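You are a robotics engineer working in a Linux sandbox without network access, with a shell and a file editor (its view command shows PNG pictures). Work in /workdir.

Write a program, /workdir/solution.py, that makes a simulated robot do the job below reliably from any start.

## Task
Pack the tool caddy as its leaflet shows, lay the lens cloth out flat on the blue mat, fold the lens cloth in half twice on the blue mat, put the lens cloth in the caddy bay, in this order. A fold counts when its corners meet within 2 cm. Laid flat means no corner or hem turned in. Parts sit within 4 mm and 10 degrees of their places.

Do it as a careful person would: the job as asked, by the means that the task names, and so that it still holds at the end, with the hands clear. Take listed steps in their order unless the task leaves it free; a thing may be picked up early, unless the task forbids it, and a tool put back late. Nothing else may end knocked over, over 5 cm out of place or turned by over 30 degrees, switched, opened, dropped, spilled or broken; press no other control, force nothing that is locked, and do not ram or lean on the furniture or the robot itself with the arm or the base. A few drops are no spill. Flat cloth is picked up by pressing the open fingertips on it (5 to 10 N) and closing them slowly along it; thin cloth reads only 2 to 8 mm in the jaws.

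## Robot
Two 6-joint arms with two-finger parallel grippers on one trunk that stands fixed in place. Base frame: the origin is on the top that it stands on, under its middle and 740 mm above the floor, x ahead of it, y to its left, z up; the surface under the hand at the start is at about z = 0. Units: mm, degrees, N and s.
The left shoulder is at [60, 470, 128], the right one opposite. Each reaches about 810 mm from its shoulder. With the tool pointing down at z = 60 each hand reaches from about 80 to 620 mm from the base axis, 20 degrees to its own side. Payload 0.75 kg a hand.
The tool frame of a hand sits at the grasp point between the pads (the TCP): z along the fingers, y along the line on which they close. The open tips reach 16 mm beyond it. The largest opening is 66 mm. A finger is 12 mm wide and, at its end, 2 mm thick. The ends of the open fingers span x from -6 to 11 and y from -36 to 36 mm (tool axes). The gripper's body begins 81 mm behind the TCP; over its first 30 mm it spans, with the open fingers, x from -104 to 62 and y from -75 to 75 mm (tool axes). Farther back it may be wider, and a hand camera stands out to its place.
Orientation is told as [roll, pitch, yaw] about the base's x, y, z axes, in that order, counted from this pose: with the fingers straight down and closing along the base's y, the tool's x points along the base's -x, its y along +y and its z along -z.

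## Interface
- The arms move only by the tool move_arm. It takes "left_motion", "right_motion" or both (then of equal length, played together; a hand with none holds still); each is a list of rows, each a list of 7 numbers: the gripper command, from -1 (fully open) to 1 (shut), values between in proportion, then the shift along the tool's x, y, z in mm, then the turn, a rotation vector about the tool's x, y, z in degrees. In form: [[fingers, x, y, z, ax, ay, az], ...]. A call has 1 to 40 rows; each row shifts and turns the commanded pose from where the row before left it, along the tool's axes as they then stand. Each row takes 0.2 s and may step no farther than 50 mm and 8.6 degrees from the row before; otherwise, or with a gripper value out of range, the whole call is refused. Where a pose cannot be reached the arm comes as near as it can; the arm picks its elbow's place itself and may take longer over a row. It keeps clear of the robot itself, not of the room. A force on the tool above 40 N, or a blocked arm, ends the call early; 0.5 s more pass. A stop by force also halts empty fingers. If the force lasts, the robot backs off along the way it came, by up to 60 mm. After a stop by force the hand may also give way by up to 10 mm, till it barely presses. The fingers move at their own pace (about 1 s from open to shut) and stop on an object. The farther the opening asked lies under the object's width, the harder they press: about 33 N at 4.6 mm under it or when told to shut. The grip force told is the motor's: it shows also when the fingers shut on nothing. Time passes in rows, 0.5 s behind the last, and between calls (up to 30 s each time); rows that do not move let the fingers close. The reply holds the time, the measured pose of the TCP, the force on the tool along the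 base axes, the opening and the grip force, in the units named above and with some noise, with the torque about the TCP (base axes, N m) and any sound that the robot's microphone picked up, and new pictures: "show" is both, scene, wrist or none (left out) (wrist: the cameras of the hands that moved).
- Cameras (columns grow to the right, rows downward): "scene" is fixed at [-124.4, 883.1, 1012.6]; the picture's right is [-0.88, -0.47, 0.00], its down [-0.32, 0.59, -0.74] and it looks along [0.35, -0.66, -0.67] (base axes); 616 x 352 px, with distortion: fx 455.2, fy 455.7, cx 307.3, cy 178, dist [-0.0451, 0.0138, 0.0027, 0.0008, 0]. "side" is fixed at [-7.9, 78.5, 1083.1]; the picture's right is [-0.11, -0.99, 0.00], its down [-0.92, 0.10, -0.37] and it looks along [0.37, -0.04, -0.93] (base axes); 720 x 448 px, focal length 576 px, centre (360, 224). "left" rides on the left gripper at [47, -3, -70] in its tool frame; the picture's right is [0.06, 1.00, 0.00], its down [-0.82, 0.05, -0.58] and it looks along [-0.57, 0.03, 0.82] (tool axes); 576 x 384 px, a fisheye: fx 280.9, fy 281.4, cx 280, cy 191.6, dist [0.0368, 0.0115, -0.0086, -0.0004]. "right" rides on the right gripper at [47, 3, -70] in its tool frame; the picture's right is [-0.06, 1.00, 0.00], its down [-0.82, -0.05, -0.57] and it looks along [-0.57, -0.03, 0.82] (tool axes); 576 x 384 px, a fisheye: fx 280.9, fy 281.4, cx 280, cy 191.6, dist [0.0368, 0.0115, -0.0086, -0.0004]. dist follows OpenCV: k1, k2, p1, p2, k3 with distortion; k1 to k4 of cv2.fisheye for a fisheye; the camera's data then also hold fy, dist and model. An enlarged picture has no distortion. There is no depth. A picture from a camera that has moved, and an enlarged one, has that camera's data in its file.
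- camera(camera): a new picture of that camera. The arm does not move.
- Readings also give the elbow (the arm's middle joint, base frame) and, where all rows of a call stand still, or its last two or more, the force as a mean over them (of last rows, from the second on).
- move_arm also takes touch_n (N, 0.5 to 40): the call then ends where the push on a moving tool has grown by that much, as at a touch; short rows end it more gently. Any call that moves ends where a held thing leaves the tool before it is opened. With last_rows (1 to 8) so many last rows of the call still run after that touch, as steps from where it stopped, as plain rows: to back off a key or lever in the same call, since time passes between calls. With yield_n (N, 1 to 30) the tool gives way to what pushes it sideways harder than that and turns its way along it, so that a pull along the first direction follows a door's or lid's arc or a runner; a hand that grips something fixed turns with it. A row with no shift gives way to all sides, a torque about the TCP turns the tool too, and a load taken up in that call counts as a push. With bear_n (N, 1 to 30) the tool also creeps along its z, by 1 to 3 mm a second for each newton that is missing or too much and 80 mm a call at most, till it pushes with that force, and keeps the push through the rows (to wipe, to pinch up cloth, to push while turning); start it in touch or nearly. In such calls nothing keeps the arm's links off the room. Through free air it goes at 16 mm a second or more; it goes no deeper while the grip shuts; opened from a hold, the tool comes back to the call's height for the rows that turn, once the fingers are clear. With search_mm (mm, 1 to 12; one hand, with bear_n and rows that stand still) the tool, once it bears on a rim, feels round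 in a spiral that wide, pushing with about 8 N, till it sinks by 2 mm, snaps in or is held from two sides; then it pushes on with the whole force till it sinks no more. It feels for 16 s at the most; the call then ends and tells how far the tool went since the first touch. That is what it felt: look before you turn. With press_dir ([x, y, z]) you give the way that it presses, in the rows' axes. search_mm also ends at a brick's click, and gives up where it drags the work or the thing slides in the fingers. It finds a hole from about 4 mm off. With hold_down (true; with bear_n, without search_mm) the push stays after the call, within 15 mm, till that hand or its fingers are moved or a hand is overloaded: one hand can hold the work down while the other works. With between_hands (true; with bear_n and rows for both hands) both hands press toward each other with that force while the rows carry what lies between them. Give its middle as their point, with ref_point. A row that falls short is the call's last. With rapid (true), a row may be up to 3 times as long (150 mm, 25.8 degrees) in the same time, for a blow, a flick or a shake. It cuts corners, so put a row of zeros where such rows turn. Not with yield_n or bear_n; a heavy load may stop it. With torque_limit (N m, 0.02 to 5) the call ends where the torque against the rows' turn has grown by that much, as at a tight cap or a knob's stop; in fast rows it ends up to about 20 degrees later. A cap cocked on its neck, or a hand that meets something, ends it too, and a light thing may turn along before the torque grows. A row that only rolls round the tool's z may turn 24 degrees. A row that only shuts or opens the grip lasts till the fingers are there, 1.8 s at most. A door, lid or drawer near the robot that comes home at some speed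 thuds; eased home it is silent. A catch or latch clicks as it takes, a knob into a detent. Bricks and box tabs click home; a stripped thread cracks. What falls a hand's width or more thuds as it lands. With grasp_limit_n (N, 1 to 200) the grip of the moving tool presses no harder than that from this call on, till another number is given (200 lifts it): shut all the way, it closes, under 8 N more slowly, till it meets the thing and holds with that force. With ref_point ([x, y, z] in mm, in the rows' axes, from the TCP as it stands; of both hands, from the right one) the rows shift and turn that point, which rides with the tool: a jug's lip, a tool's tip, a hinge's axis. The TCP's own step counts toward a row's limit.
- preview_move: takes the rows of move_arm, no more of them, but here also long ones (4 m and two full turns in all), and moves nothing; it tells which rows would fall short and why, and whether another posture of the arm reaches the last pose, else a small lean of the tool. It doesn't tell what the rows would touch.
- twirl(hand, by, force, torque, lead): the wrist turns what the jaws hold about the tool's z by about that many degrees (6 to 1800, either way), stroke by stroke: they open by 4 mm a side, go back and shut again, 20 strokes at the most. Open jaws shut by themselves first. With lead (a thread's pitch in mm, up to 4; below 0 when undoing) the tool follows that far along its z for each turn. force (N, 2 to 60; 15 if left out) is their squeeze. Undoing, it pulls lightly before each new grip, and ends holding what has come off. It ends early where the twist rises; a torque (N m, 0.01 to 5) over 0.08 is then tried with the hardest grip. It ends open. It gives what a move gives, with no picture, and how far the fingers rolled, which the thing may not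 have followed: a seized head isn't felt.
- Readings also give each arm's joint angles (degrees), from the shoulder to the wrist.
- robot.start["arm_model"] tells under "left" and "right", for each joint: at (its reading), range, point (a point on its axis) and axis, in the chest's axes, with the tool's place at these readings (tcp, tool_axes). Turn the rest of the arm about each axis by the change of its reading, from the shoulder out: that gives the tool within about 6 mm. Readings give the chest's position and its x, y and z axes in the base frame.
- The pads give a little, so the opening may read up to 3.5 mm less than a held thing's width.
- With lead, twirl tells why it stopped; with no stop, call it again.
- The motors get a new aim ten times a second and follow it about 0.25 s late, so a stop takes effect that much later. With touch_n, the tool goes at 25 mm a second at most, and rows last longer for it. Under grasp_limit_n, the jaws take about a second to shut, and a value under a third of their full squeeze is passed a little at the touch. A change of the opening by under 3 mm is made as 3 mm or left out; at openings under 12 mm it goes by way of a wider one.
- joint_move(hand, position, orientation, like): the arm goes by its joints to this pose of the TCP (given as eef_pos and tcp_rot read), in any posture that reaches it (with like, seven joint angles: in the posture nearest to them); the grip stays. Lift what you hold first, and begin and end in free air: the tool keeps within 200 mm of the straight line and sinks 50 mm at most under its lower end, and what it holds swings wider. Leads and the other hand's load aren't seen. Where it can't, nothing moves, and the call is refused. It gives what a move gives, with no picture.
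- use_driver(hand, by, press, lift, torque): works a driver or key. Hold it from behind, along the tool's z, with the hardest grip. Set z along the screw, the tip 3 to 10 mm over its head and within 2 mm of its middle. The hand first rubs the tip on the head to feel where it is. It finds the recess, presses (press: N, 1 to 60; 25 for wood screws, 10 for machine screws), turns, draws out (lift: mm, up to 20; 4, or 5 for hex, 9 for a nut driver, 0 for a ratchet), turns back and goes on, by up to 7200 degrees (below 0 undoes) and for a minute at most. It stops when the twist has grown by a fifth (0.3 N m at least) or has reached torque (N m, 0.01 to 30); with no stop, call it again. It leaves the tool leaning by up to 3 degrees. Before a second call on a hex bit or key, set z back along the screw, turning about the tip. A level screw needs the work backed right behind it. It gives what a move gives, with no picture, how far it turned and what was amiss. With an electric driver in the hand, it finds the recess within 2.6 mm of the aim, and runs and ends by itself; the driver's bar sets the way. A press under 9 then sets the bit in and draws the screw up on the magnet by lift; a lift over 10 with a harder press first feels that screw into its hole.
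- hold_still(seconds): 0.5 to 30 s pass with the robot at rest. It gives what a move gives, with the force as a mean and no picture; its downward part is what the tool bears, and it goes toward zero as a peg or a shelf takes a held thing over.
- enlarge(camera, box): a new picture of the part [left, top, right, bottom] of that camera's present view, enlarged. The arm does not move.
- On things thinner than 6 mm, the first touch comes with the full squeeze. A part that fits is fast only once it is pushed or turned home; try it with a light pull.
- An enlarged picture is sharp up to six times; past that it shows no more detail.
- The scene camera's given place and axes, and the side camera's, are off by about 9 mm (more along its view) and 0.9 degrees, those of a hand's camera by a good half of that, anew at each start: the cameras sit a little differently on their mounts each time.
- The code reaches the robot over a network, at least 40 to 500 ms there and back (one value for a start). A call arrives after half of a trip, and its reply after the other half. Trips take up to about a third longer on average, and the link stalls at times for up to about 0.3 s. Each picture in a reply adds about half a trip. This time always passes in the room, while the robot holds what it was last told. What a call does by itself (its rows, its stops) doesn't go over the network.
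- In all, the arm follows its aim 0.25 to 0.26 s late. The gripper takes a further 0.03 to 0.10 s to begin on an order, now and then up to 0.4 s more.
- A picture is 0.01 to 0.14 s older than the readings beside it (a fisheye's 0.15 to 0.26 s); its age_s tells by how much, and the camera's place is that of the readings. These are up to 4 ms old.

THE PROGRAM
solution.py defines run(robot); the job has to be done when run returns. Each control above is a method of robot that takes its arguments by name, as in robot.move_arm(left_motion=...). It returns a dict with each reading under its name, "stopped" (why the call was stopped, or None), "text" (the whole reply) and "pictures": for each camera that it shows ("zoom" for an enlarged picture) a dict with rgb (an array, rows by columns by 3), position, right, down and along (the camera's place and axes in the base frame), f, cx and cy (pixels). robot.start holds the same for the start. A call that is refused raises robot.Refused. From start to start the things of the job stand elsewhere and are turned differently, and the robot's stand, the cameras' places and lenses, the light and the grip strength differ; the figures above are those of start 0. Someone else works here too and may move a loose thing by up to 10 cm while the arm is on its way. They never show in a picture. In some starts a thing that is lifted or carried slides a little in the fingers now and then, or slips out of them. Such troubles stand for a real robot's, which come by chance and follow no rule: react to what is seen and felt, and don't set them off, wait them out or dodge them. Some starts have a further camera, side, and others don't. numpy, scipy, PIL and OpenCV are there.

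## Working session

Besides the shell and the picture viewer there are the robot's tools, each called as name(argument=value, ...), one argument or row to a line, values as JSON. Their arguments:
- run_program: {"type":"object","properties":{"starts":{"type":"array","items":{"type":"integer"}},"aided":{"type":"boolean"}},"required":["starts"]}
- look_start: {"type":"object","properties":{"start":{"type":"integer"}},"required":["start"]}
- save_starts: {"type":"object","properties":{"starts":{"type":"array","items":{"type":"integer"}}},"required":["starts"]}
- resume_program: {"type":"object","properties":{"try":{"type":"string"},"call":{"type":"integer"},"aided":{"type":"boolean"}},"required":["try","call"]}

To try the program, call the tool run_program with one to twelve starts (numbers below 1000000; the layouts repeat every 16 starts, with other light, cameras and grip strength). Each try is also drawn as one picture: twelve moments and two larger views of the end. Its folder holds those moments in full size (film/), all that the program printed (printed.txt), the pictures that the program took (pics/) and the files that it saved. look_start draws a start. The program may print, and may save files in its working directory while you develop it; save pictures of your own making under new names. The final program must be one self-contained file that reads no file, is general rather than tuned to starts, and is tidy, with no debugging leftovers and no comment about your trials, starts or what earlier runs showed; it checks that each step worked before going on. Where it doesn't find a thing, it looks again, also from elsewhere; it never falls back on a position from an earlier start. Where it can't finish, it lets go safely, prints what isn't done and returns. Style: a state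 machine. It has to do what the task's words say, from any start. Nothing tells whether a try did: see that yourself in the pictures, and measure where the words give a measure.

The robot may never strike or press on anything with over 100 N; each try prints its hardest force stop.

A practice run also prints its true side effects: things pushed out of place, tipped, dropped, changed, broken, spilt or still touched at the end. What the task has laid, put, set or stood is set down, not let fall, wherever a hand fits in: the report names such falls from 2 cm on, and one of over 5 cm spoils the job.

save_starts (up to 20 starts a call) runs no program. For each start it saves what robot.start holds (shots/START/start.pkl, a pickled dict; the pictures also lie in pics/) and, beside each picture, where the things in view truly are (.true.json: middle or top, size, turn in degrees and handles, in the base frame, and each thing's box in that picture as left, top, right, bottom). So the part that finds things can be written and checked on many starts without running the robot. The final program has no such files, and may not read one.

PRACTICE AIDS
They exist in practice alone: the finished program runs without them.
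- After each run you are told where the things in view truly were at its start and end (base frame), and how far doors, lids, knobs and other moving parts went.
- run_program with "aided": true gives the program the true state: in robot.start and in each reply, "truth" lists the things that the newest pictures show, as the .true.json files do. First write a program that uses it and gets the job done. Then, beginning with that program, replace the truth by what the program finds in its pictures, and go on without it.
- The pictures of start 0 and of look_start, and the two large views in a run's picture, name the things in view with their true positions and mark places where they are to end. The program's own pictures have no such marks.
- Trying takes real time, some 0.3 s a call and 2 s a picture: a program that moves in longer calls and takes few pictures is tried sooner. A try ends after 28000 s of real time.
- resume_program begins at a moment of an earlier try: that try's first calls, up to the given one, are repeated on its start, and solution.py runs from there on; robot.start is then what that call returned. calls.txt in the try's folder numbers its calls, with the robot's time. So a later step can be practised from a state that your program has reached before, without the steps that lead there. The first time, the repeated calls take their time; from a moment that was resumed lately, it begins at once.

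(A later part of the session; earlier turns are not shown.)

```bash
cd /workdir; cat dev/full.py dev/x9.py dev/log.py; cat m.py z.py zc.py off.py
```

```text
def spy(cls,name,show):
    f=getattr(cls,name)
    def g(self,*a,**k):
        r=f(self,*a,**k)
        try: show(self,r,*a)
        except Exception: say('spy',name,traceback.format_exc()[-200:])
        return r
    g.__name__=name; setattr(cls,name,g)
def ints(v): return ','.join('%d'%round(x) for x in np.ravel(v))
def true_cloth(w):
    for name,kw,r in LOG['robot'].calls[::-1][:3]:
        c=truth(r,'lens cloth')
        if c:
            maty=round((w.mat[1,3]-40)/50)*50+40; C=apply(w.mat@inverse(upright(370,maty)),np.array(c[0]['own_corners'],float))
            return C,c[0]['lies_open'],c[0]['top_z']
def cloth_line(w):
    t=true_cloth(w); return '' if t is None else ' '.join(ints(p) for p in t[0])+' open %.2f top %d'%t[1:]
def held_line(p,r,picture):
    g=p.grasp; say('    held in_hand',(inverse(PADS)@g.in_hand)[:3,3].round(1),g.in_hand[:3,2].round(3),'open',p.arm.opening,'off',p.offset.round(1))
    LOG['robot'].note('held',p.part.pocket,picture.tool,picture.camera,g.in_hand.copy())
spy(Packing,'see_held',held_line)
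spy(Packing,'see_caddy',lambda p,r,*a:say('    caddy',r and (r.matches,round(r.share,2),r.change.round(1)),'bias',((p.bias@p.arm.pose)-p.arm.pose)[:3,3].round(1)))
spy(Packing,'observe',lambda p,r,*a:say('    seen',r,' '.join('%.2f'%q.score for q in p.loose)))
spy(Body,'settle',lambda b,r,arm,pose:say('    settle',r,(arm.pose-pose)[:3,3].round(1),step_between(arm.pose,pose)[3:].round(1)))
spy(Cloth,'overview',lambda c,o,*a:(say('  overview area %.3f in view %.2f'%(o.area/CLOTH**2,o.in_view),'| true',cloth_line(c.place)),LOG['robot'].note('outline',o.points.astype(np.float32),true_cloth(c.place))))
spy(Pinch,'fitted',lambda q,r,*a:say('    fitted',r if r is None else (r.anchor-q.anchor)[:2].round(1),'G%.0f aside %.0f'%(q.depth,q.aside)))
spy(Cloth,'lay_on',lambda c,r,*a:say('    under',*[ints(p) for p in a[0].values()]))
spy(Hands,'plan',lambda h,r,*a:say('  plan',r,r is not None and [(x.arm.side[0],x.side,int(x.lean)) for x in h.holds.values()]))
spy(Hands,'press',lambda h,r,st,*a:say('    press',*['%s F%s off %s tilt %s'%(a.side[0],ints(a.force),(a.pose-h.holds[a].pose(s))[:3,3].round(1),step_between(h.holds[a].pose(s),a.pose)[3:5].round(1)) for a,(s,) in st.items()]))
spy(Hands,'pinch',lambda h,r,ps:say('    pinch',*['%s at %s G%d o%.1f'%(a.side[0],ints(p.anchor),p.depth,a.opening) for a,p in ps.items()]))
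def lead_line(h,r,tracks,*a):
    if 'pictures' in h.place.reply and h.place.reply['pictures'] or len(next(iter(tracks.values())))==1 and next(iter(tracks.values()))[0].point[2]>200:
        say('    lead',*['%s %s o%.1f F%s'%(a.side[0],ints(a.tip),a.opening,ints(a.force)) for a in tracks],'|',cloth_line(h.place) if h.place.reply['pictures'] else '')
spy(Hands,'lead',lead_line)
def drive(w,p,c,state):
    while state:
        name=state.__name__; owner=state.__self__; t0=time.process_time()
        if owner is c or name=='choose': w.robot.note('state',name); snap(w)
        if owner is c: say('>>',name)
        try: state=state()
        except Failed as e:
            say('FAILED',e); print('FAILED',e)
            if owner is c and name=='turn_over' and c.outline.area>0.88*CLOTH**2: state=c.fold_once; continue
            if owner is c: break
            w.grip([w.right],WIDEST); w.park(w.right); state=c.find; continue
        g=p.grasp; extra=''
        if owner is p:
            if name in('choose','approach') and g and p.part and p.part.pose is not None:
                T=g.tool(p.part.pose); extra=f'at {p.part.pose[:3,3].round(1)} yaw {yaw_of(T@frame(rotation=POINTING_DOWN)):.0f} lean {180-tilt_of(T):.0f} open {g.opening:.0f}'
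            if name in('align','insert','sink'): extra=f'off {p.offset.round(1)} F {p.arm.force}'
            if name=='press_home': extra=f'proud {p.proud:.1f}'
            say(name,p.part and p.part.pocket,extra,'t=%d cpu=%.1f'%(w.reply['time_s'],time.process_time()-t0))
        else:
            if name=='inspect': extra='area %.3f '%(c.outline.area/CLOTH**2)+'lacking %.1f at %s'%(c.lacking,ints(c.flaw))
            if name in('check_first_fold','check_second_fold'): extra='shape %s %.1f %s'%(ints(c.shape[0][:2,3]),yaw_of(c.shape[0]),(2*c.shape[1]).round(1))
            say('<<',name,extra,'t=%d cpu=%.1f'%(w.reply['time_s'],time.process_time()-t0))
            if name in globals().get('STOP',()): break
    print({k if isinstance(k,str) else k[0]+'*':v for k,v in (p.tries+c.tries).items() if v>1},int(w.reply['time_s']))
def setup(robot):
    w=begin(robot); p=Packing(w,None); c=Cloth(w,p); p.then=c.find
    if 'FROM' in globals():
        for part in p.parts: part.packed,part.pose=True,w.caddy@part.seats()[0]
        c.hands=Hands(w,w.furniture+[s.placed(w.caddy) for s in ROUND_BAY]+[block((-200,200),(MAT_HALF+15,500),(0,12),500).placed(w.mat)],p.bodies())
    return w,p,c
def trial(robot):
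    w,p,c=setup(robot); state=p.survey
    if 'FROM' in globals():
        state=getattr(c,FROM)
        if FROM=='lift': c.overview(c.on_mat(-20,-15),3)
        if FROM=='fold_twice': state=c.check_first_fold
    drive(w,p,c,state)
def why(h,r,*choices):
    if r is not None: return
    for tracks in choices:
        for arm,track in tracks.items():
            for side in (1,-1):
                out=[]
                for st in track:
                    ok=[(lean,Hold(arm,side,lean).pose(st)) for lean in span(40,4)]; ok=[(l,P) for l,P in ok if arm.at_ease(P) and abs(arm.twist(P))<163]
                    good=[l for l,P in ok if h._room(arm,[st],[P])>7]
                    out.append('%d..%d'%(min(good),max(good)) if good else 'room' if ok else 'reach')
                say('  why',arm.side,side,' '.join(out))
            say('  why pts',' '.join(ints(st.point) for st in track))
if "WHY" in globals(): spy(Hands,"plan",why)
def inspect2(c,f=Cloth.inspect):
    r=f(c)
    if 'FORCE_TURN' in globals() and r.__name__=='fold_once' and not c.tries['turn over']: say('  would fold now'); return c.turn_over
    return r
inspect2.__name__='inspect'; Cloth.inspect=inspect2
def corner_near(w,p):
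    t=true_cloth(w)
    return '' if t is None else ' '.join(ints(q) for q in t[0] if np.linalg.norm(q-p)<45)
spy(Hands,'smooth',lambda h,r,s:say('    stroke layers',s.layers,'end',ints(s.end),'|',corner_near(h.place,s.end)))
spy(Cloth,'lifts_clear',lambda c,r,*a:say('    lifts clear',r))
def close_view(c,arm,p,tag):
    w=c.place; w.make_room(arm,p); arm.set_opening(WIDEST)
    poses=sorted([gaze(p,170,c.ahead+y,a,slant=28) for a in (-28,-16) for y in (0,90,-90,180)],key=lambda P:abs(arm.twist(P)-arm.joints[5]))
    pose=next((P for P in poses if arm.at_ease(P) and abs(arm.twist(P))<165 and hand_gap(P,WIDEST,w.furniture)>20),None)
    if pose is None: return say('    no close view')
    pic=w.view(arm,pose); n=len(w.robot.calls); u,v=pic.project(p[None])[0]
    w.robot.enlarge(camera=arm.side,box=[int(u-80),int(v-80),int(u+80),int(v+80)])
    w.robot.note('corner',tag,arm.side,n,p,pic.camera,true_cloth(w),yaw_of(w.mat))
def after(name,f):
    g=getattr(Cloth,name)
    def h(c):
        r=g(c); f(c); return r
    h.__name__=name; setattr(Cloth,name,h)
def views1(c):
    if not c.tries['fold twice']:
        for side in (-1,1): close_view(c,c.left,c.outline.corner(c.ahead-90,-side).inward(10,10),'one%d'%side)
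def views2(c): close_view(c,c.left,c.outline.corner(c.ahead,-1).inward(12,12),'two')
def views3(c): close_view(c,c.right,c.outline.corner(c.ahead+180,1).inward(12,12),'bay')
after('check_first_fold',views1); after('check_second_fold',views2); after('check_bay',views3)
def nudge2(h,start,shift,f=Hands.nudge):
    if start[2]>BAY_FLOOR: views3(LOG['c'])
    f(h,start,shift); say('    nudge',ints(start),ints(shift),'tip',*[ints(a.tip) for a in h.holds],'|',cloth_line(h.place))
Hands.nudge=nudge2
def setup(robot,f=setup):
    w,p,c=f(robot); LOG['c']=c; c.STOW_STACK=(2.5,4.0,5.5)[int(abs(robot.start['left_eef_pos'][0]))%3]; say('stow stack',c.STOW_STACK); return w,p,c
import pickle, time, base64, traceback
LOG={}
def say(*a):
    if 'f' not in LOG: LOG['f']=open('say.txt','w')
    print('[%d]'%len(LOG['robot'].calls),*a,file=LOG['f'],flush=True)
class Logged:
    def __init__(self, robot):
        self._robot=robot; self.start=robot.start; self.Refused=robot.Refused; self.calls=[]; self.notes=[]
    def __getattr__(self, name):
        def call(**kw):
            r=getattr(self._robot,name)(**kw)
            slim=dict(r); slim['pictures']={k:{**v,'rgb':int(v['rgb'].sum())} for k,v in r.get('pictures',{}).items()}
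            self.calls.append((name,kw,slim))
            if r.get('stopped') or 'out of reach' in r['text']: say('  call',name,'stopped:',(r['stopped'] or 'OUT OF REACH')[:90])
            return r
        return call
    def note(self,*a): self.notes.append((len(self.calls),)+a)
    def save(self):
        pickle.dump((dict(self.start),self.calls,self.notes),open('log.pkl','wb'))
def snapshot(body):
    return dict(room=(body.right_edge,), cal=body.calibration.__dict__, arms={a.side:(a.aim,a.grip,a.friction.__dict__) for a in (body.left,body.right)})
def restore(robot,snap):
    body=Workplace.__new__(Workplace); body.robot=robot; body.reply=robot.start
    body.calibration=Calibration.__new__(Calibration); body.calibration.__dict__.update(snap['cal'])
    body.left,body.right=(Arm(robot,body.calibration,s) for s in ('left','right'))
    for a in (body.left,body.right):
        a.aim,a.grip,f=snap['arms'][a.side]; a.friction.__dict__.update(f); a.lost=False
    body.locator=Locator(body.calibration)
    body.backdrop=[s.placed(body.caddy) for s in (LEAFLET,WALL)]; body.right_edge=body.caddy[1,3]-470
    return body
def snap(body,tag=''):
    body.robot.note('snap',pickle.dumps(snapshot(body))); pass
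def begin(robot):
    if 'SNAPS' in globals(): return restore(robot,pickle.loads(base64.b64decode(SNAPS[min(SNAPS,key=lambda t:abs(t-robot.start['time_s']))])))
    w=Workplace(robot); w.get_ready(); snap(w); return w
def shot(w,box=None,cam='side'):
    r=w.robot.enlarge(camera=cam,box=box) if box else w.robot.camera(camera=cam)
    c=truth(r,'lens cloth')
    if c: print(' [%d]'%len(w.robot.calls),' '.join('%d,%d,%d'%tuple(p) for p in c[0]['own_corners']),c[0]['lies_open'],int(c[0]['top_z']))
    return c[0] if c else None
def truth(reply,name):
    return [t for t in (reply.get('truth') or []) if t['name']==name]
def run(robot):
    np.set_printoptions(suppress=True,precision=2,linewidth=200)
    robot=LOG['robot']=Logged(robot)
    try: trial(robot)
    except Exception: say(traceback.format_exc()); print(traceback.format_exc()[-300:])
    finally: robot.save()
"""m.py cols width run:call[:cam] ... -> tmp/a.png"""
import sys,pic
L={}; ims=[]; lab=[]
for a in sys.argv[3:]:
    run,n,*cam=a.split(':')
    if run not in L: L[run]=pic.load(run)
    for c,p in L[run][1][int(n)-1][2]['pictures'].items():
        if not cam or c.startswith(cam[0]): ims.append(pic.rgb(p)); lab.append(a.replace('_start','/'))
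pic.sheet(ims,'tmp/a.png',int(sys.argv[1]),int(sys.argv[2]),lab)
"""z.py cols size run:call[:cam] ... -> crops round the yellow, tmp/a.png"""
import sys,numpy as np,cv2,pic
cols,size=int(sys.argv[1]),int(sys.argv[2]); T=[]; L={}
for a in sys.argv[3:]:
    run,n,*cam=a.split(':')
    if run not in L: L[run]=pic.load(run)
    for c,p in L[run][1][int(n)-1][2]['pictures'].items():
        if cam and not c.startswith(cam[0]): continue
        im=np.ascontiguousarray(np.asarray(pic.rgb(p))[...,::-1]); h=cv2.cvtColor(im,cv2.COLOR_BGR2HSV)
        m=((h[...,0]>17)&(h[...,0]<36)&(h[...,1]>140)).astype(np.uint8); n,l,st,c=cv2.connectedComponentsWithStats(m); k=1+st[1:,4].argmax()
        x,y,w,hh=st[k,:4]; s=max(w,hh)*1.12
        M=np.array([[size/s,0,size/2-(x+w/2)*size/s],[0,size/s,size/2-(y+hh/2)*size/s]])
        t=cv2.warpAffine(im,M,(size,size),flags=cv2.INTER_CUBIC); g=np.median(im[l==k][:,2]); t=np.clip((t.astype(np.float32)/g-.35)*300,0,255).astype(np.uint8)
        cv2.putText(t,a.replace('_start','/'),(2,12),0,.45,(255,0,255)); T.append(t)
T+=[T[0]*0]*(-len(T)%cols); cv2.imwrite('tmp/a.png',np.vstack([np.hstack(T[i:i+cols]) for i in range(0,len(T),cols)]))
"""zc.py cols size run:call[:cam]:corner ... -> undistorted crops round a true corner, tmp/a.png"""
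import sys,numpy as np,cv2,pic
cols,size=int(sys.argv[1]),int(sys.argv[2]); T=[]; L={}
for a in sys.argv[3:]:
    run,n,cam,k=a.split(':')
    if run not in L: L[run]=pic.load(run)
    r=L[run][1][int(n)-1][2]
    for c,p in r['pictures'].items():
        if cam and not c.startswith(cam): continue
        im=np.ascontiguousarray(np.asarray(pic.rgb(p))[...,::-1])
        t=[t for t in r['truth'] if t['name']=='lens cloth'][0]
        P=np.array(t['own_corners'][int(k)],float)-p['position']; v=np.array([P@p['right'],P@p['down'],P@p['along']])
        th=np.arctan2(np.hypot(*v[:2]),v[2]); d=v[:2]/np.hypot(*v[:2])*th*(1+.037*th*th)*p['f']+(p['cx'],p['cy'])
        s=90*p['f']/np.linalg.norm(v)
        M=np.array([[size/s,0,size/2-d[0]*size/s],[0,size/s,size/2-d[1]*size/s]])
        t=cv2.warpAffine(im,M,(size,size),flags=cv2.INTER_CUBIC); t=np.clip(t*1.25,0,255).astype(np.uint8)
        cv2.putText(t,a.replace('_start','/'),(2,12),0,.45,(255,0,255)); T.append(t)
T+=[T[0]*0]*(-len(T)%cols); cv2.imwrite('tmp/a.png',np.vstack([np.hstack(T[i:i+cols]) for i in range(0,len(T),cols)]))
"""offline: restore the program's state at a logged cloth state"""
import pic,pickle,numpy as np,solution as S
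from solution import *
class Stop(Exception): pass
class Bot:
    Refused=Stop
    def __init__(s,r): s.start=r; s.calls=[]
    def __getattr__(s,n): raise Stop(n)
def states(run,name):
    st,calls,notes=L=pic.load(run)
    return L,[(n[0],notes[i+1][2]) for i,n in enumerate(notes) if n[1]=='state' and n[2]==name]
def picture(w,calls,n,side=None):
    r=calls[n-1][2]; side=side or next(iter(r['pictures'])); pic.rgb(r['pictures'][side]); a=getattr(w,side); a.read(r); return a.picture(r)
def at(L,n,snap):
    r=L[1][n-1][2]; b=Bot(r); S.LOG['robot']=b; S.LOG['f']=open('tmp/off.txt','w'); S.FROM='x'
    w=S.restore(b,pickle.loads(snap)); S.begin=lambda r:w
    return S.setup(b)
```

```bash
cd /workdir; for s in 59 61 62 66; do echo "=== $s"; grep -v why runs/039_start$s/say.txt | awk '/>> check_first_fold/{f=1} f' | grep -v "lead l 2\|press l F[^r]*$\|plan 0 \[('l', [-0-9, ]*)\]" | cut -c1-200 | head -40; done; grep stopped runs/039_start*/say.txt | cut -c1-160
```

```text
=== 59
[302] >> check_first_fold
[305]   overview area 0.534 in view 1.00 | true 221,109,3 459,107,3 458,117,13 213,107,15 open 0.52 top 16
[309] << check_first_fold shape 340,56 2.5 [249.1 124.9] t=887 cpu=1.0
[309] >> fold_twice
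[309]   plan 0 [('l', -1, -28), ('r', -1, 24)]
[312]     lead l 454,100,49 o41.1 F4,-3,0 r 459,12,49 o37.1 F1,1,0 | 221,109,3 459,107,3 458,117,13 213,107,15 open 0.52 top 16
[312]     fitted [-0.5  1. ] G25 aside 18
[312]     fitted [1.9 3.1] G28 aside -12
[315]     press l F-7,5,8 off [ 4.5 -2.5  1. ] tilt [0.4 0.5] r F3,1,16 off [-1.3 -1.3  0.4] tilt [ 0.2 -0.6]
[317]     lead l 426,98,22 o2.0 F-1,-1,-1 r 439,18,18 o2.0 F2,5,0 | 220,108,3 426,99,18 425,122,28 215,103,14 open 0.46 top 29
[317]     pinch l at 433,100,2 G25 o2.0 r at 443,15,2 G28 o2.0
[318]     lead l 411,95,46 o2.0 F3,-5,1 r 415,14,45 o2.0 F-4,0,0 | 220,108,3 412,97,42 409,119,53 214,103,14 open 0.42 top 53
[318]     lifts clear True
[330]     stroke layers 4 end 207,98,2 | 218,107,3 222,98,16 212,119,3 212,106,6
[337]     stroke layers 4 end 210,12,2 | 
[338]     under 212,115,4 217,-4,4
[338] << fold_twice  t=972 cpu=1.5
[338] >> check_second_fold
[339]   overview area 0.283 in view 1.00 | true 219,107,3 223,100,17 211,117,3 213,106,6 open 0.29 top 23
[341] << check_second_fold shape 268,53 1.1 [128.9 128.3] t=979 cpu=0.2
[341] >> stow
[341]   plan 0 [('r', -1, 16)]
[344]     lead r 330,54,52 o27.5 F-2,-2,0 | 219,107,3 223,100,17 211,117,3 213,106,6 open 0.29 top 23
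[344]     fitted [0. 0.] G16 aside 0
[347]     press r F2,0,16 off [-0.  -0.4  0.8] tilt [ 0.  -0.2]
[349]     lead r 314,53,17 o2.0 F2,2,0 | 219,107,3 231,109,18 219,123,4 213,107,7 open 0.26 top 34
[349]     pinch r at 317,54,2 G16 o2.0
[350]     lead r 485,-200,20 o2.0 F2,2,3 | 532,-83,9 537,-113,22 547,-99,10 529,-88,15 open 0.26 top 38
[352] << stow  t=1014 cpu=0.3
[352] >> square_up
[353]   overview area 0.270 in view 1.00 | true 532,-83,9 537,-112,22 547,-99,10 529,-88,15 open 0.26 top 35
[355]   plan None False
[355]   plan None False
[355]   plan 0 [('r', -1, 40)]
[357]     lead r 516,-117,55 o0.0 F-2,-2,-2 | 532,-83,9 537,-112,22 547,-99,10 529,-88,15 open 0.26 top 35
[360]     nudge 516,-116,9 35,48,0 tip 554,-66,55 | 564,-51,19 564,-67,28 571,-55,8 564,-51,24 open 0.24 top 34
[360] << square_up  t=1038 cpu=0.4
[360] >> check_bay
[364]   overview area 0.248 in view 1.00 | true 564,-51,19 564,-67,28 571,-55,8 564,-51,24 open 0.24 top 34
[365]     no close view
=== 61
[370] >> check_first_fold
[374]   overview area 0.541 in view 1.00 | true 236,122,3 474,112,3 473,126,5 232,126,7 open 0.52 top 16
[378] << check_first_fold shape 355,68 -0.6 [246.  128.7] t=1105 cpu=1.0
[378] >> fold_twice
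[378]   plan 0 [('l', -1, -4), ('r', 1, -24)]
[381]     lead l 469,109,48 o40.6 F1,-1,0 r 471,18,53 o36.8 F-4,-4,-2 | 236,122,3 474,112,3 473,126,5 232,126,7 open 0.52 top 16
[381]     fitted [1.  0.5] G25 aside 18
[381]     fitted [-1.  -1.5] G28 aside -12
[384]     press l F-4,3,11 off [ 1.6 -0.2 -0.7] tilt [0.2 0.1] r F-6,-7,9 off [0.6 1.8 2. ] tilt [-0.2  0.2]
[386]     lead l 441,108,18 o6.6 F3,-4,-2 r 449,19,22 o2.2 F-3,-1,-1 | 237,118,3 444,106,17 446,119,27 236,121,7 open 0.45 top 37
[386]     pinch l at 450,110,2 G25 o6.6 r at 452,16,2 G28 o2.2
[387]     lead l 426,109,40 o6.6 F-2,0,-1 r 429,19,45 o2.2 F0,1,-1 | 237,118,3 428,106,38 431,119,49 236,121,7 open 0.42 top 60
[387]     lifts clear True
[399]     stroke layers 4 end 226,115,2 | 237,118,3 238,114,18 222,126,9 235,121,3
[406]     stroke layers 4 end 224,21,2 | 
[407]     under 232,127,4 229,9,4
[407] << fold_twice  t=1197 cpu=1.5
[407] >> check_second_fold
[409]   overview area 0.283 in view 1.00 | true 237,119,3 238,118,18 223,127,10 235,121,3 open 0.28 top 25
[411] << check_second_fold shape 283,65 0.5 [130.8 125.9] t=1213 cpu=0.5
[411] >> stow
[411]   plan 0 [('r', -1, 16)]
[414]     lead r 345,65,55 o28.0 F-6,-9,-1 | 237,119,3 238,118,18 223,127,10 235,121,3 open 0.28 top 25
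[414]     fitted [-1.5 -0. ] G16 aside 0
[417]     press r F0,-2,17 off [0.2 0.7 1.6] tilt [-0.  -0.4]
[419]     lead r 330,65,20 o3.2 F3,6,0 | 237,119,3 251,116,21 222,124,9 235,121,3 open 0.26 top 41
[419]     pinch r at 330,65,2 G16 o3.2
[420]     lead r 489,-189,19 o3.2 F6,3,0 | 529,-78,8 524,-96,25 528,-67,20 528,-80,9 open 0.26 top 50
[422] << stow  t=1249 cpu=0.3
[422] >> square_up
[423]   overview area 0.276 in view 1.00 | true 529,-78,8 524,-96,25 528,-67,19 528,-80,9 open 0.27 top 35
[425]   plan None False
[425]   plan None False
[425]   plan 0 [('r', -1, 40)]
[427]     lead r 503,-101,57 o0.0 F-1,-1,0 | 529,-78,8 524,-96,25 528,-67,19 528,-80,9 open 0.27 top 35
[430]     nudge 503,-102,9 47,48,0 tip 555,-53,57 | 573,-42,9 565,-54,34 573,-39,31 573,-41,18 open 0.23 top 34
[430] << square_up  t=1275 cpu=0.3
[430] >> check_bay
[434]   overview area 0.238 in view 1.00 | true 573,-42,9 565,-54,34 573,-39,31 573,-41,18 open 0.23 top 34
[435]     no close view
=== 62
[252] >> check_first_fold
[256]   overview area 0.530 in view 1.00 | true 221,115,3 460,111,3 454,120,4 219,112,17 open 0.52 top 17
[260] << check_first_fold shape 341,59 0.3 [247.2 127.2] t=750 cpu=1.0
[260] >> fold_twice
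[260]   plan 0 [('l', -1, -28), ('r', -1, 24)]
[263]     lead l 452,101,52 o40.9 F-1,0,0 r 459,14,47 o37.0 F5,5,1 | 221,115,3 460,111,3 454,120,4 219,112,17 open 0.52 top 17
[263]     fitted [ 1. -1.] G25 aside 18
[263]     fitted [1.5 3.5] G28 aside -12
[266]     press l F-6,5,6 off [ 1.8 -1.3  1.2] tilt [0.6 0.4] r F-7,-10,14 off [0.3 0.9 1.4] tilt [ 0.2 -0.4]
[268]     lead l 426,99,21 o2.5 F2,-2,0 r 441,18,15 o8.4 F7,6,1 | 222,112,3 426,111,17 427,122,28 221,107,17 open 0.46 top 37
[268]     pinch l at 433,100,2 G25 o2.5 r at 442,18,2 G28 o8.4
[269]     lead l 410,100,43 o2.5 F0,-2,-1 r 417,15,43 o8.4 F-2,0,0 | 221,112,3 409,112,39 411,123,50 221,106,17 open 0.42 top 58
[269]     lifts clear True
[281]     stroke layers 4 end 211,103,2 | 221,112,3 218,115,19 208,125,11 217,113,3
[288]     stroke layers 4 end 210,20,2 | 
[289]     under 217,119,4 216,4,4
[289] << fold_twice  t=830 cpu=1.4
[289] >> check_second_fold
[292]   overview area 0.288 in view 1.00 | true 220,112,3 213,110,19 203,121,9 216,112,3 open 0.29 top 24
[294] << check_second_fold shape 263,62 -0.4 [128.2 133. ] t=849 cpu=0.9
[294] >> stow
[294]   plan 0 [('r', -1, 12)]
[297]     lead r 327,59,50 o28.0 F-4,-7,-2 | 220,112,3 213,110,19 203,121,9 216,112,3 open 0.29 top 24
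[297]     fitted [0. 0.] G16 aside 0
[300]     press r F-6,-11,10 off [1.3 3.2 1.3] tilt [ 0.3 -0.6]
[302]     lead r 312,61,16 o3.4 F5,8,0 | 220,112,3 225,110,20 208,121,12 218,113,3 open 0.26 top 30
[302]     pinch r at 313,61,2 G16 o3.4
[303]     lead r 482,-192,17 o3.6 F5,3,0 | 519,-83,8 515,-90,25 524,-72,18 519,-84,9 open 0.27 top 41
[305] << stow  t=885 cpu=0.3
[305] >> square_up
[306]   overview area 0.283 in view 1.00 | true 518,-89,8 514,-95,24 524,-78,18 518,-90,9 open 0.28 top 32
[308]   plan None False
[308]   plan None False
[308]   plan 0 [('r', -1, 16)]
[310]     lead r 499,-109,57 o0.0 F0,-1,0 | 518,-89,8 514,-95,24 524,-78,18 518,-90,9 open 0.28 top 32
[313]     nudge 497,-110,9 49,50,0 tip 547,-58,58 | 566,-44,8 560,-52,27 566,-54,27 565,-46,15 open 0.23 top 32
[313] << square_up  t=908 cpu=0.4
[313] >> check_bay
[317]   overview area 0.251 in view 1.00 | true 566,-44,8 560,-52,27 566,-54,27 565,-46,15 open 0.23 top 32
[318]     no close view
=== 66
[282] >> check_first_fold
[284]   overview area 0.546 in view 1.00 | true 230,69,3 472,55,5 473,52,12 234,66,13 open 0.52 top 16
[288] << check_first_fold shape 359,1 -2.7 [257.3 125. ] t=880 cpu=0.9
[288] >> fold_twice
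[288]   plan 0 [('l', -1, -24), ('r', -1, 20)]
[290]     lead l 475,39,49 o41.1 F2,-1,0 r 480,-54,48 o37.1 F-4,-2,-2 | 230,69,3 472,55,5 473,52,12 234,66,13 open 0.52 top 16
[290]     fitted [-6.6 -1.7] G25 aside 18
[290]     fitted [-11.9   3.1] G28 aside -12
[293]     press l F1,1,12 off [ 1.2 -0.5  0.7] tilt [0.5 0.8] r F-9,-9,9 off [3.  1.4 1.8] tilt [ 0.5 -0.6]
[295]     lead l 441,38,20 o2.0 F4,-4,0 r 451,-49,21 o1.7 F-2,-2,-1 | 230,61,3 442,60,17 442,56,20 238,56,13 open 0.46 top 32
[295]     pinch l at 448,37,2 G25 o2.0 r at 450,-50,2 G28 o1.7
[296]     lead l 432,38,42 o2.0 F1,-2,0 r 439,-49,46 o1.7 F-6,-3,-1 | 230,61,3 432,60,38 433,56,41 238,56,13 open 0.44 top 54
[296]     lifts clear True
[308]     stroke layers 4 end 226,50,2 | 230,62,3 244,68,6 228,68,13 235,57,4
[315]     stroke layers 4 end 222,-36,2 | 
[316]     under 233,67,4 227,-53,4
[316] << fold_twice  t=958 cpu=1.7
[316] >> check_second_fold
[319]   overview area 0.286 in view 1.00 | true 230,62,3 243,70,5 229,67,15 235,57,4 open 0.29 top 26
[321] << check_second_fold shape 285,2 -1.7 [129.1 131. ] t=976 cpu=0.6
[321] >> stow
[321]   plan 0 [('r', -1, 4)]
[324]     lead r 348,1,50 o28.2 F2,5,0 | 230,62,3 243,70,5 229,67,15 235,57,4 open 0.29 top 26
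[324]     fitted [-2.5  0.1] G16 aside 0
[327]     press r F-8,-12,7 off [2.5 2.  1.9] tilt [ 0.3 -0.5]
[329]     lead r 334,1,19 o1.7 F4,5,0 | 230,62,3 257,70,5 237,66,17 235,57,6 open 0.26 top 27
[329]     pinch r at 332,0,2 G16 o1.7
[330]     lead r 485,-243,18 o1.7 F0,0,0 | 549,-129,8 554,-156,11 549,-137,23 544,-137,12 open 0.26 top 34
[332] << stow  t=1013 cpu=0.3
[332] >> square_up
[333]   overview area 0.265 in view 1.00 | true 549,-128,8 555,-156,11 549,-137,22 544,-137,12 open 0.26 top 34
[335]   plan None False
[335]   plan None False
[335]   plan 0 [('r', -1, 12)]
[337]     lead r 521,-166,54 o0.0 F0,-1,-2 | 549,-128,8 555,-156,11 549,-137,22 544,-137,12 open 0.26 top 34
[340]     nudge 521,-165,9 28,56,0 tip 551,-104,55 | 570,-90,8 571,-107,12 570,-96,25 568,-91,17 open 0.23 top 35
[340] << square_up  t=1038 cpu=0.5
[340] >> check_bay
[344]   overview area 0.241 in view 1.00 | true 570,-90,8 571,-107,12 570,-96,25 568,-91,17 open 0.23 top 35
[347] << check_bay  t=1070 cpu=0.5
runs/039_start56/say.txt:[216]   call move_arm stopped: stopped in row 6 (left hand): the force on the tool passed its limit at 44 N (the readings
runs/039_start57/say.txt:[108]   call move_arm stopped: stopped in row 8 (right hand): the held thing left the tool; the commanded pose is now the
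runs/039_start59/say.txt:[172]   call move_arm stopped: stopped in row 6 (right hand): the held thing left the tool; the commanded pose is now the
runs/039_start61/say.txt:[311]   call move_arm stopped: stopped in row 6 (right hand): the held thing left the tool; the commanded pose is now the
runs/039_start61/say.txt:[313]   call joint_move stopped: stopped (left hand): the held thing left the tool; the commanded pose is now the measured 
runs/039_start62/say.txt:[194]   call move_arm stopped: stopped in row 9 (left hand): the force on the tool passed its limit at 46 N (the readings
runs/039_start64/say.txt:[362]   call move_arm stopped: OUT OF REACH
runs/039_start65/say.txt:[207]   call move_arm stopped: stopped in row 9 (left hand): the force on the tool passed its limit at 49 N (the readings
runs/039_start66/say.txt:[75]   call move_arm stopped: stopped in row 9 (right hand): the held thing left the tool; the commanded pose is now the
```

```bash
cd /workdir; python3 m.py 3 1700 039_start60:345:l 039_start60:350:l 039_start60:351:l 039_start64:328:l 039_start64:333:l 039_start64:334:l 039_start67:351:l 039_start67:356:l 039_start67:357:l 039_start56:285:l 039_start56:290:l 039_start56:291:l
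```

```text
(no output)
```

View /workdir/tmp/a.png

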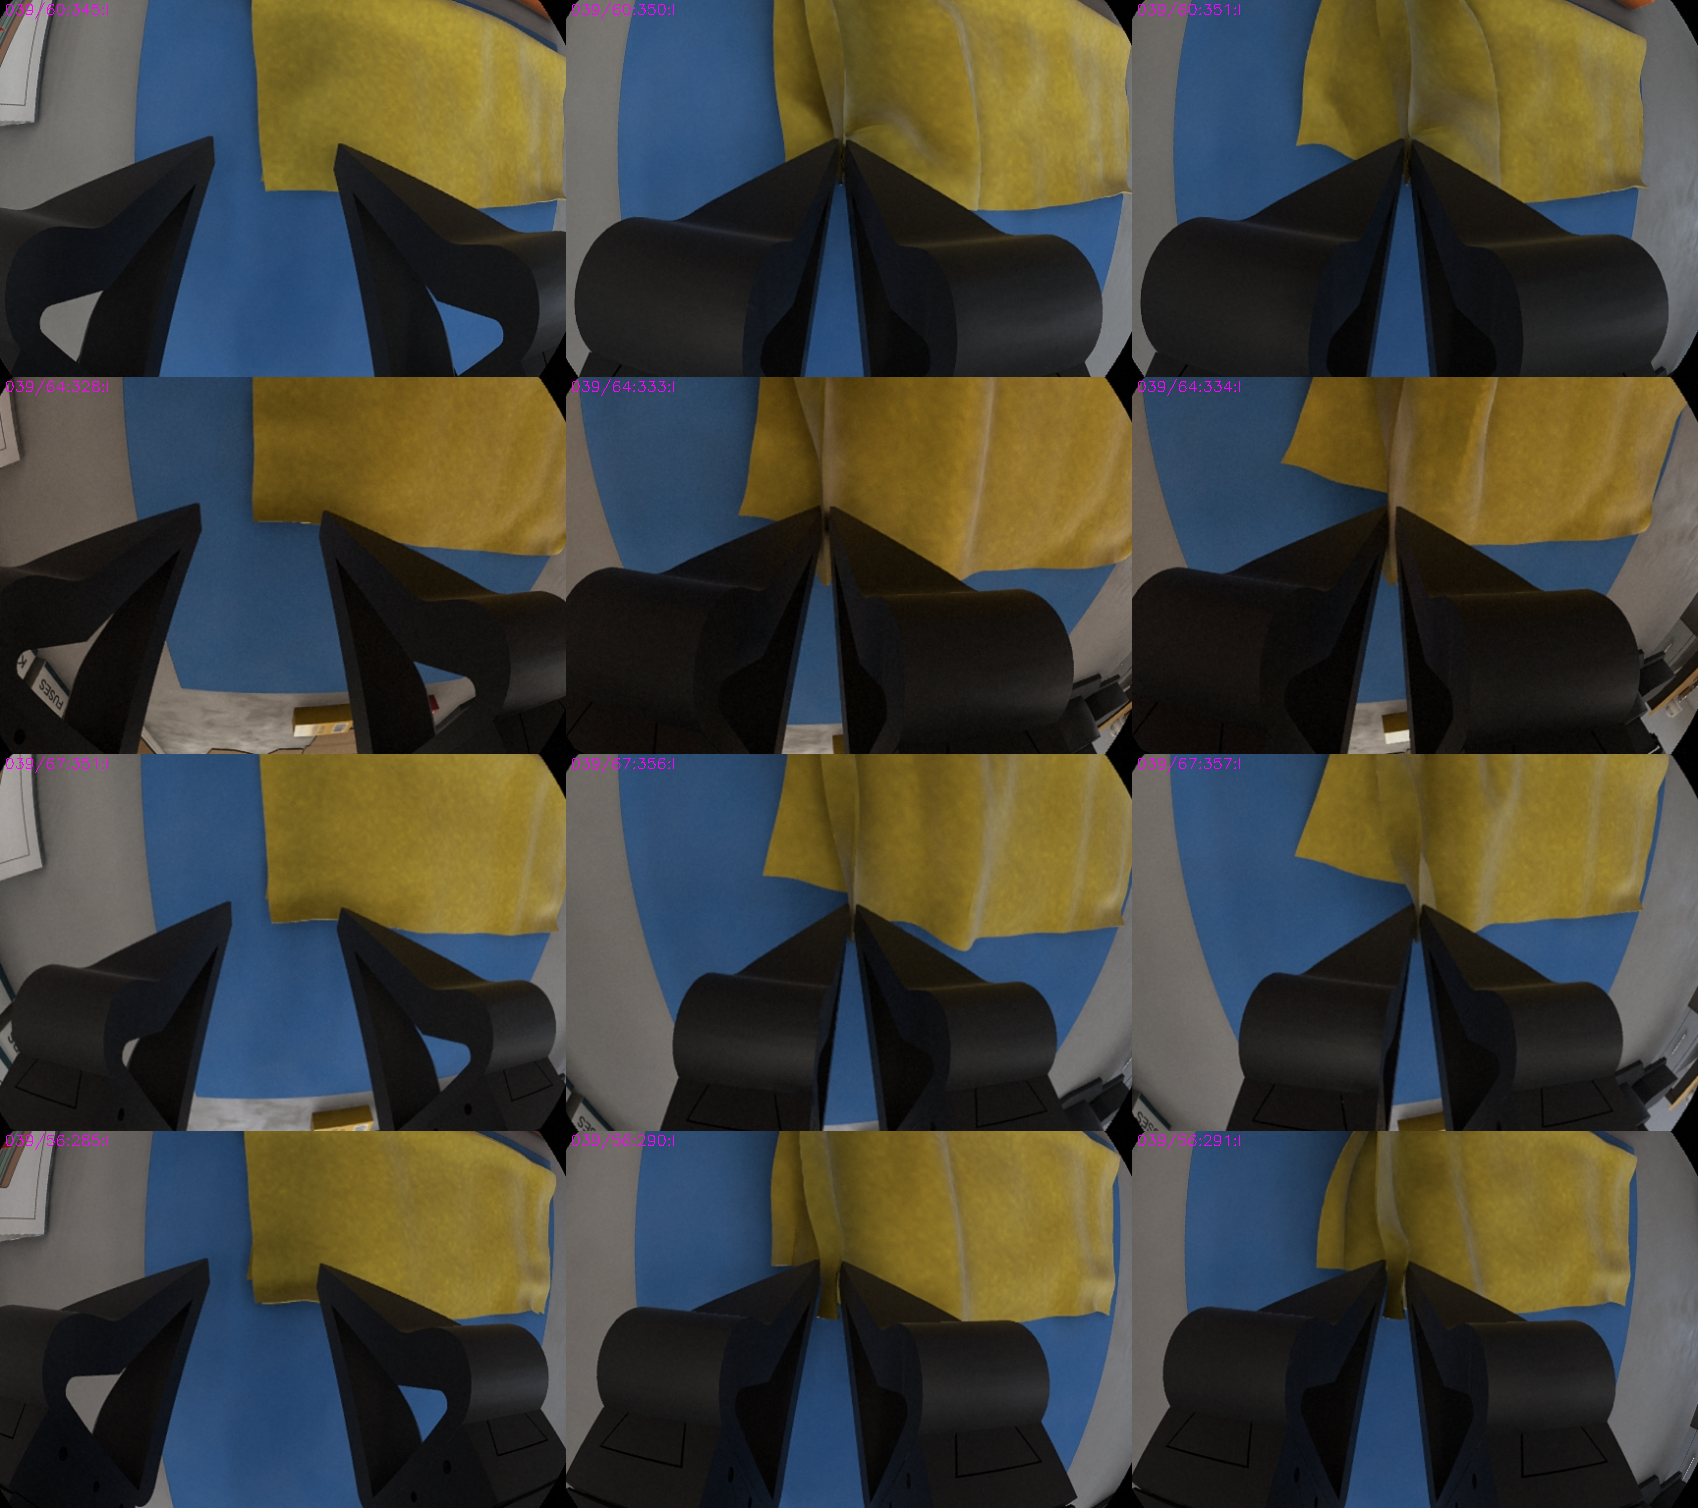

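```bash
cd /workdir; for s in 46 49 50 51 52 53; do echo "=== $s"; grep -v why runs/037_start$s/say.txt | awk '/>> fold_twice/{f=1} f' | cut -c1-200 | head -10 | grep -v fitted; done; ls runs | tail -30 | tr '\n' ' '; grep -v why runs/038_start46/say.txt | cut -c1-200 | head -60
```

```text
=== 46
[299] >> fold_twice
[299]   plan 0 [('l', -1, -8), ('r', -1, 32)]
[303]     lead l 464,117,49 o40.8 F-5,4,-2 r 470,27,56 o36.5 F-7,-6,-1 | 232,127,4 470,120,3 468,133,12 228,122,15 open 0.53 top 17
[306]     press l F-12,10,11 off [ 1.9 -2.2  0.4] tilt [0.5 0.1] r F-10,-11,9 off [4.1 2.3 0.8] tilt [ 0.7 -0.6]
[308]     lead l 439,118,20 o1.6 F4,-4,0 r 452,26,21 o1.6 F-5,-3,-2 | 232,126,4 461,118,3 438,135,18 230,121,15 open 0.50 top 27
[308]     pinch l at 445,119,2 G25 o1.6 r at 452,27,2 G28 o1.6
[309]     lead l 423,117,38 o1.6 F-2,1,-1 r 431,25,41 o1.6 F-3,-3,-1 | 232,126,4 466,114,6 423,134,36 230,121,15 open 0.49 top 46
[311]     lead l 254,107,16 o1.6 F2,-3,0 r 255,17,17 o1.6 F2,3,-2 | 232,126,4 368,37,19 254,123,14 230,124,14 open 0.28 top 41
=== 49
[309] >> fold_twice
[309]   plan 0 [('l', -1, -16), ('r', 1, -20)]
[312]     lead l 444,65,51 o40.9 F-1,0,-1 r 457,-20,50 o36.8 F3,2,1 | 210,81,4 450,87,3 446,84,4 209,71,7 open 0.50 top 15
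[315]     press l F-11,11,9 off [ 3.4 -2.5  0. ] tilt [0.6 0.5] r F-5,-7,16 off [ 0.5  0.9 -1. ] tilt [-0.2  0.2]
[317]     lead l 416,63,19 o1.8 F-3,1,0 r 433,-20,21 o2.1 F0,2,-2 | 210,81,4 419,84,26 418,72,29 209,71,7 open 0.45 top 29
[317]     pinch l at 425,66,2 G25 o1.8 r at 436,-23,2 G28 o2.1
[318]     lead l 401,63,40 o1.8 F-1,0,0 r 415,-20,41 o2.1 F-4,-1,-2 | 210,81,4 404,83,48 403,71,50 209,71,7 open 0.42 top 50
[320]     lead l 239,53,18 o1.8 F1,-6,1 r 238,-34,19 o2.1 F-1,2,-1 | 209,80,6 242,72,25 241,60,28 208,70,6 open 0.24 top 33
=== 50
[277] >> fold_twice
[277]   plan 0 [('l', -1, -16), ('r', 1, -16)]
[280]     lead l 449,57,52 o40.8 F2,-1,0 r 456,-31,51 o36.8 F0,-1,-1 | 216,82,8 454,75,3 450,75,8 220,75,17 open 0.51 top 17
[283]     press l F-10,10,8 off [ 5.  -1.9  1.2] tilt [0.6 0.3] r F-6,-6,10 off [4.8 1.5 1. ] tilt [-0.6  0.7]
[285]   call move_arm stopped: stopped in row 3 (right hand): the held thing left the tool; the commanded pose is now the
[285]     lead l 423,60,19 o1.6 F-3,2,-1 r 436,-34,19 o0.0 F-3,-4,0 | 216,82,8 436,74,3 427,76,10 220,74,17 open 0.48 top 25
[285]     pinch l at 431,58,2 G25 o1.6 r at 435,-33,2 G28 o0.0
[287]     lead r 454,-33,49 o36.8 F6,5,1 | 216,82,8 436,74,3 427,76,10 220,74,17 open 0.48 top 25
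=== 51
[288] >> fold_twice
[288]   plan 0 [('l', -1, -4), ('r', 1, -24)]
[292]     lead l 447,119,49 o40.6 F0,0,0 r 453,26,53 o36.5 F-5,-6,-1 | 211,123,1 455,123,3 447,138,11 208,120,15 open 0.53 top 15
[295]     press l F-2,1,14 off [ 0.3 -0.2  0.4] tilt [0.3 0.2] r F-10,-11,9 off [1.5 0.4 2. ] tilt [-0.4  0.3]
[297]     lead l 421,123,17 o1.7 F1,0,0 r 433,25,22 o1.7 F-2,0,-1 | 211,123,1 422,121,21 421,138,18 207,120,14 open 0.48 top 31
[297]     pinch l at 429,121,2 G25 o1.7 r at 432,24,2 G28 o1.7
[298]     lead l 406,118,39 o1.7 F1,-2,-1 r 412,25,42 o1.7 F-1,-1,-1 | 211,123,1 406,117,43 406,134,41 207,120,14 open 0.45 top 51
[300]     lead l 232,109,13 o1.7 F0,0,-1 r 236,13,15 o1.7 F0,2,-1 | 210,123,2 233,107,17 232,125,16 205,123,10 open 0.28 top 26
=== 52
[309] >> fold_twice
[309]   plan 0 [('l', -1, -8), ('r', 1, -24)]
[313]     lead l 457,110,47 o40.8 F-3,2,-1 r 457,22,48 o37.2 F5,4,0 | 218,133,10 461,121,3 459,127,13 218,131,15 open 0.52 top 17
[316]     press l F-8,6,9 off [ 0.8  0.2 -0.1] tilt [0.3 0.5] r F-4,-5,15 off [-0.2 -1.6  0.5] tilt [-0.1  0.4]
[318]     lead l 429,113,18 o2.0 F2,-2,-1 r 437,21,28 o3.2 F-6,-6,-1 | 218,132,10 457,111,3 430,129,17 220,130,16 open 0.48 top 40
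[318]     pinch l at 435,112,2 G25 o2.0 r at 436,21,2 G28 o3.2
[319]     lead l 415,110,37 o2.0 F1,-1,0 r 416,24,41 o3.2 F3,4,0 | 218,132,10 454,97,3 415,126,36 220,130,16 open 0.45 top 55
[321]     lead l 245,112,17 o2.0 F-1,-1,-1 r 240,20,17 o3.2 F2,3,-1 | 218,131,11 328,33,30 247,128,15 217,126,14 open 0.24 top 35
=== 53
[290] >> fold_twice
[290]   plan None False
[290]   plan None False
[290]   plan 0 [('l', -1, -12), ('r', -1, 40)]
[294]     lead l 462,163,50 o40.7 F-1,0,1 r 463,76,47 o37.0 F7,7,0 | 225,180,4 462,177,3 465,182,11 223,184,12 open 0.52 top 16
[297]     press l F-3,3,16 off [0.1 0.1 0.5] tilt [ 0.2 -0. ] r F-8,-9,5 off [2.1 5.9 2.1] tilt [ 0.4 -1.1]
[299]     lead l 434,163,22 o1.8 F-2,0,0 r 443,83,23 o2.0 F0,3,0 | 225,179,3 461,166,3 437,184,21 225,182,12 open 0.50 top 32
[299]     pinch l at 442,166,2 G25 o1.8 r at 446,81,2 G28 o2.0
036_start39 036_start40 036_start41 036_start42 036_start43 037_start44 037_start45 037_start46 037_start47 037_start48 037_start49 037_start50 037_start51 037_start52 037_start53 037_start54 037_start55 038_start46 039_start56 039_start57 039_start58 039_start59 039_start60 039_start61 039_start62 039_start63 039_start64 039_start65 039_start66 039_start67 [0] >> check_first_fold
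[2]   overview area 0.536 in view 1.00 | true 232,127,4 470,120,3 468,133,12 228,122,15 open 0.53 top 17
[2] << check_first_fold shape 353,71 0.2 [244.8 128.9] t=964 cpu=0.4
[2] >> fold_twice
[2]   plan 0 [('l', -1, -8), ('r', -1, 32)]
[6]     lead l 463,118,48 o40.8 F0,0,-1 r 469,27,49 o36.5 F0,0,-1 | 232,127,4 470,120,3 468,133,12 228,122,15 open 0.53 top 17
[6]     fitted [2.  0.5] G25 aside 18
[6]     fitted [ 0.5 -1.5] G28 aside -12
[9]     press l F-8,7,9 off [ 1.7 -1.2  1.1] tilt [0.5 0.5] r F-7,-8,7 off [2.7 3.  0.9] tilt [ 0.5 -0.8]
[11]     lead l 437,115,17 o3.6 F2,-4,0 r 449,28,21 o2.2 F-3,-1,-1 | 232,126,4 437,120,14 438,133,18 232,121,14 open 0.47 top 34
[11]     pinch l at 445,117,2 G25 o3.6 r at 451,25,2 G28 o2.2
[12]     lead l 422,115,40 o3.6 F5,-5,0 r 427,28,40 o2.2 F-4,-3,-1 | 232,126,4 422,120,36 423,132,40 232,121,14 open 0.43 top 54
[12]     lifts clear True
[14]     lead l 255,106,18 o3.6 F1,-6,-1 r 254,17,18 o2.2 F-1,2,-2 | 232,126,5 256,110,16 257,124,19 231,126,13 open 0.26 top 32
[15]     lead l 241,109,49 o28.4 F1,-1,0 r 240,15,50 o27.6 F1,2,0 | 232,126,4 244,104,20 230,118,20 230,123,15 open 0.26 top 27
[16]   plan 0 [('l', 1, 0)]
[19]     lead l 277,111,55 o12.4 F-1,3,-1 | 232,126,4 244,104,20 230,118,20 230,123,15 open 0.26 top 27
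[22]     press l F-2,2,8 off [ 0.3  0.1 -1.1] tilt [-0.2 -0.2]
[24]     lead l 250,110,52 o66.0 F-1,0,-1 | 232,126,5 237,106,18 223,118,14 231,124,15 open 0.27 top 28
[24]     stroke layers 4 end 227,109,2 | 232,126,5 237,106,18 223,118,14 231,124,15
[24]   plan 0 [('l', 1, 0)]
[26]     lead l 278,17,51 o11.9 F2,-4,0 | 232,126,5 237,106,18 223,118,14 231,124,15 open 0.27 top 28
[29]     press l F-3,6,9 off [ 1.  -1.1 -1.2] tilt [-0.3 -0.2]
[31]     lead l 251,16,53 o66.0 F1,-1,-1 | 232,126,5 237,107,18 224,121,14 232,127,15 open 0.27 top 23
[31]     stroke layers 4 end 227,17,2 | 
[32]     under 228,126,4 229,10,4
[32] << fold_twice  t=1054 cpu=1.3
[32] >> check_second_fold
[35]   overview area 0.280 in view 1.00 | true 231,125,5 236,106,18 223,121,14 231,126,15 open 0.27 top 23
[35] << check_second_fold shape 286,67 1.8 [122.9 130.2] t=1071 cpu=0.8
[35] >> stow
[35]   plan 0 [('r', -1, 16)]
[38]     lead r 347,67,50 o27.6 F1,2,0 | 231,125,5 236,106,18 223,121,14 231,126,15 open 0.27 top 23
[38]     fitted [0. 0.] G16 aside 0
[41]     press r F-4,-8,10 off [1.  0.6 0.9] tilt [ 0.1 -0.3]
[43]     lead r 331,67,19 o2.8 F3,3,1 | 231,125,5 241,113,17 231,123,14 233,129,14 open 0.25 top 29
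[43]     pinch r at 332,68,2 G16 o2.8
[44]     lead r 482,-194,16 o2.8 F0,0,-2 | 519,-69,10 514,-94,24 520,-81,22 524,-79,24 open 0.27 top 40
[46] << stow  t=1109 cpu=0.3
[46] >> check_bay
[47]   overview area 0.284 in view 1.00 | true 518,-69,10 514,-94,24 520,-81,22 524,-79,23 open 0.28 top 33
[48] << check_bay  t=1121 cpu=0.2
```

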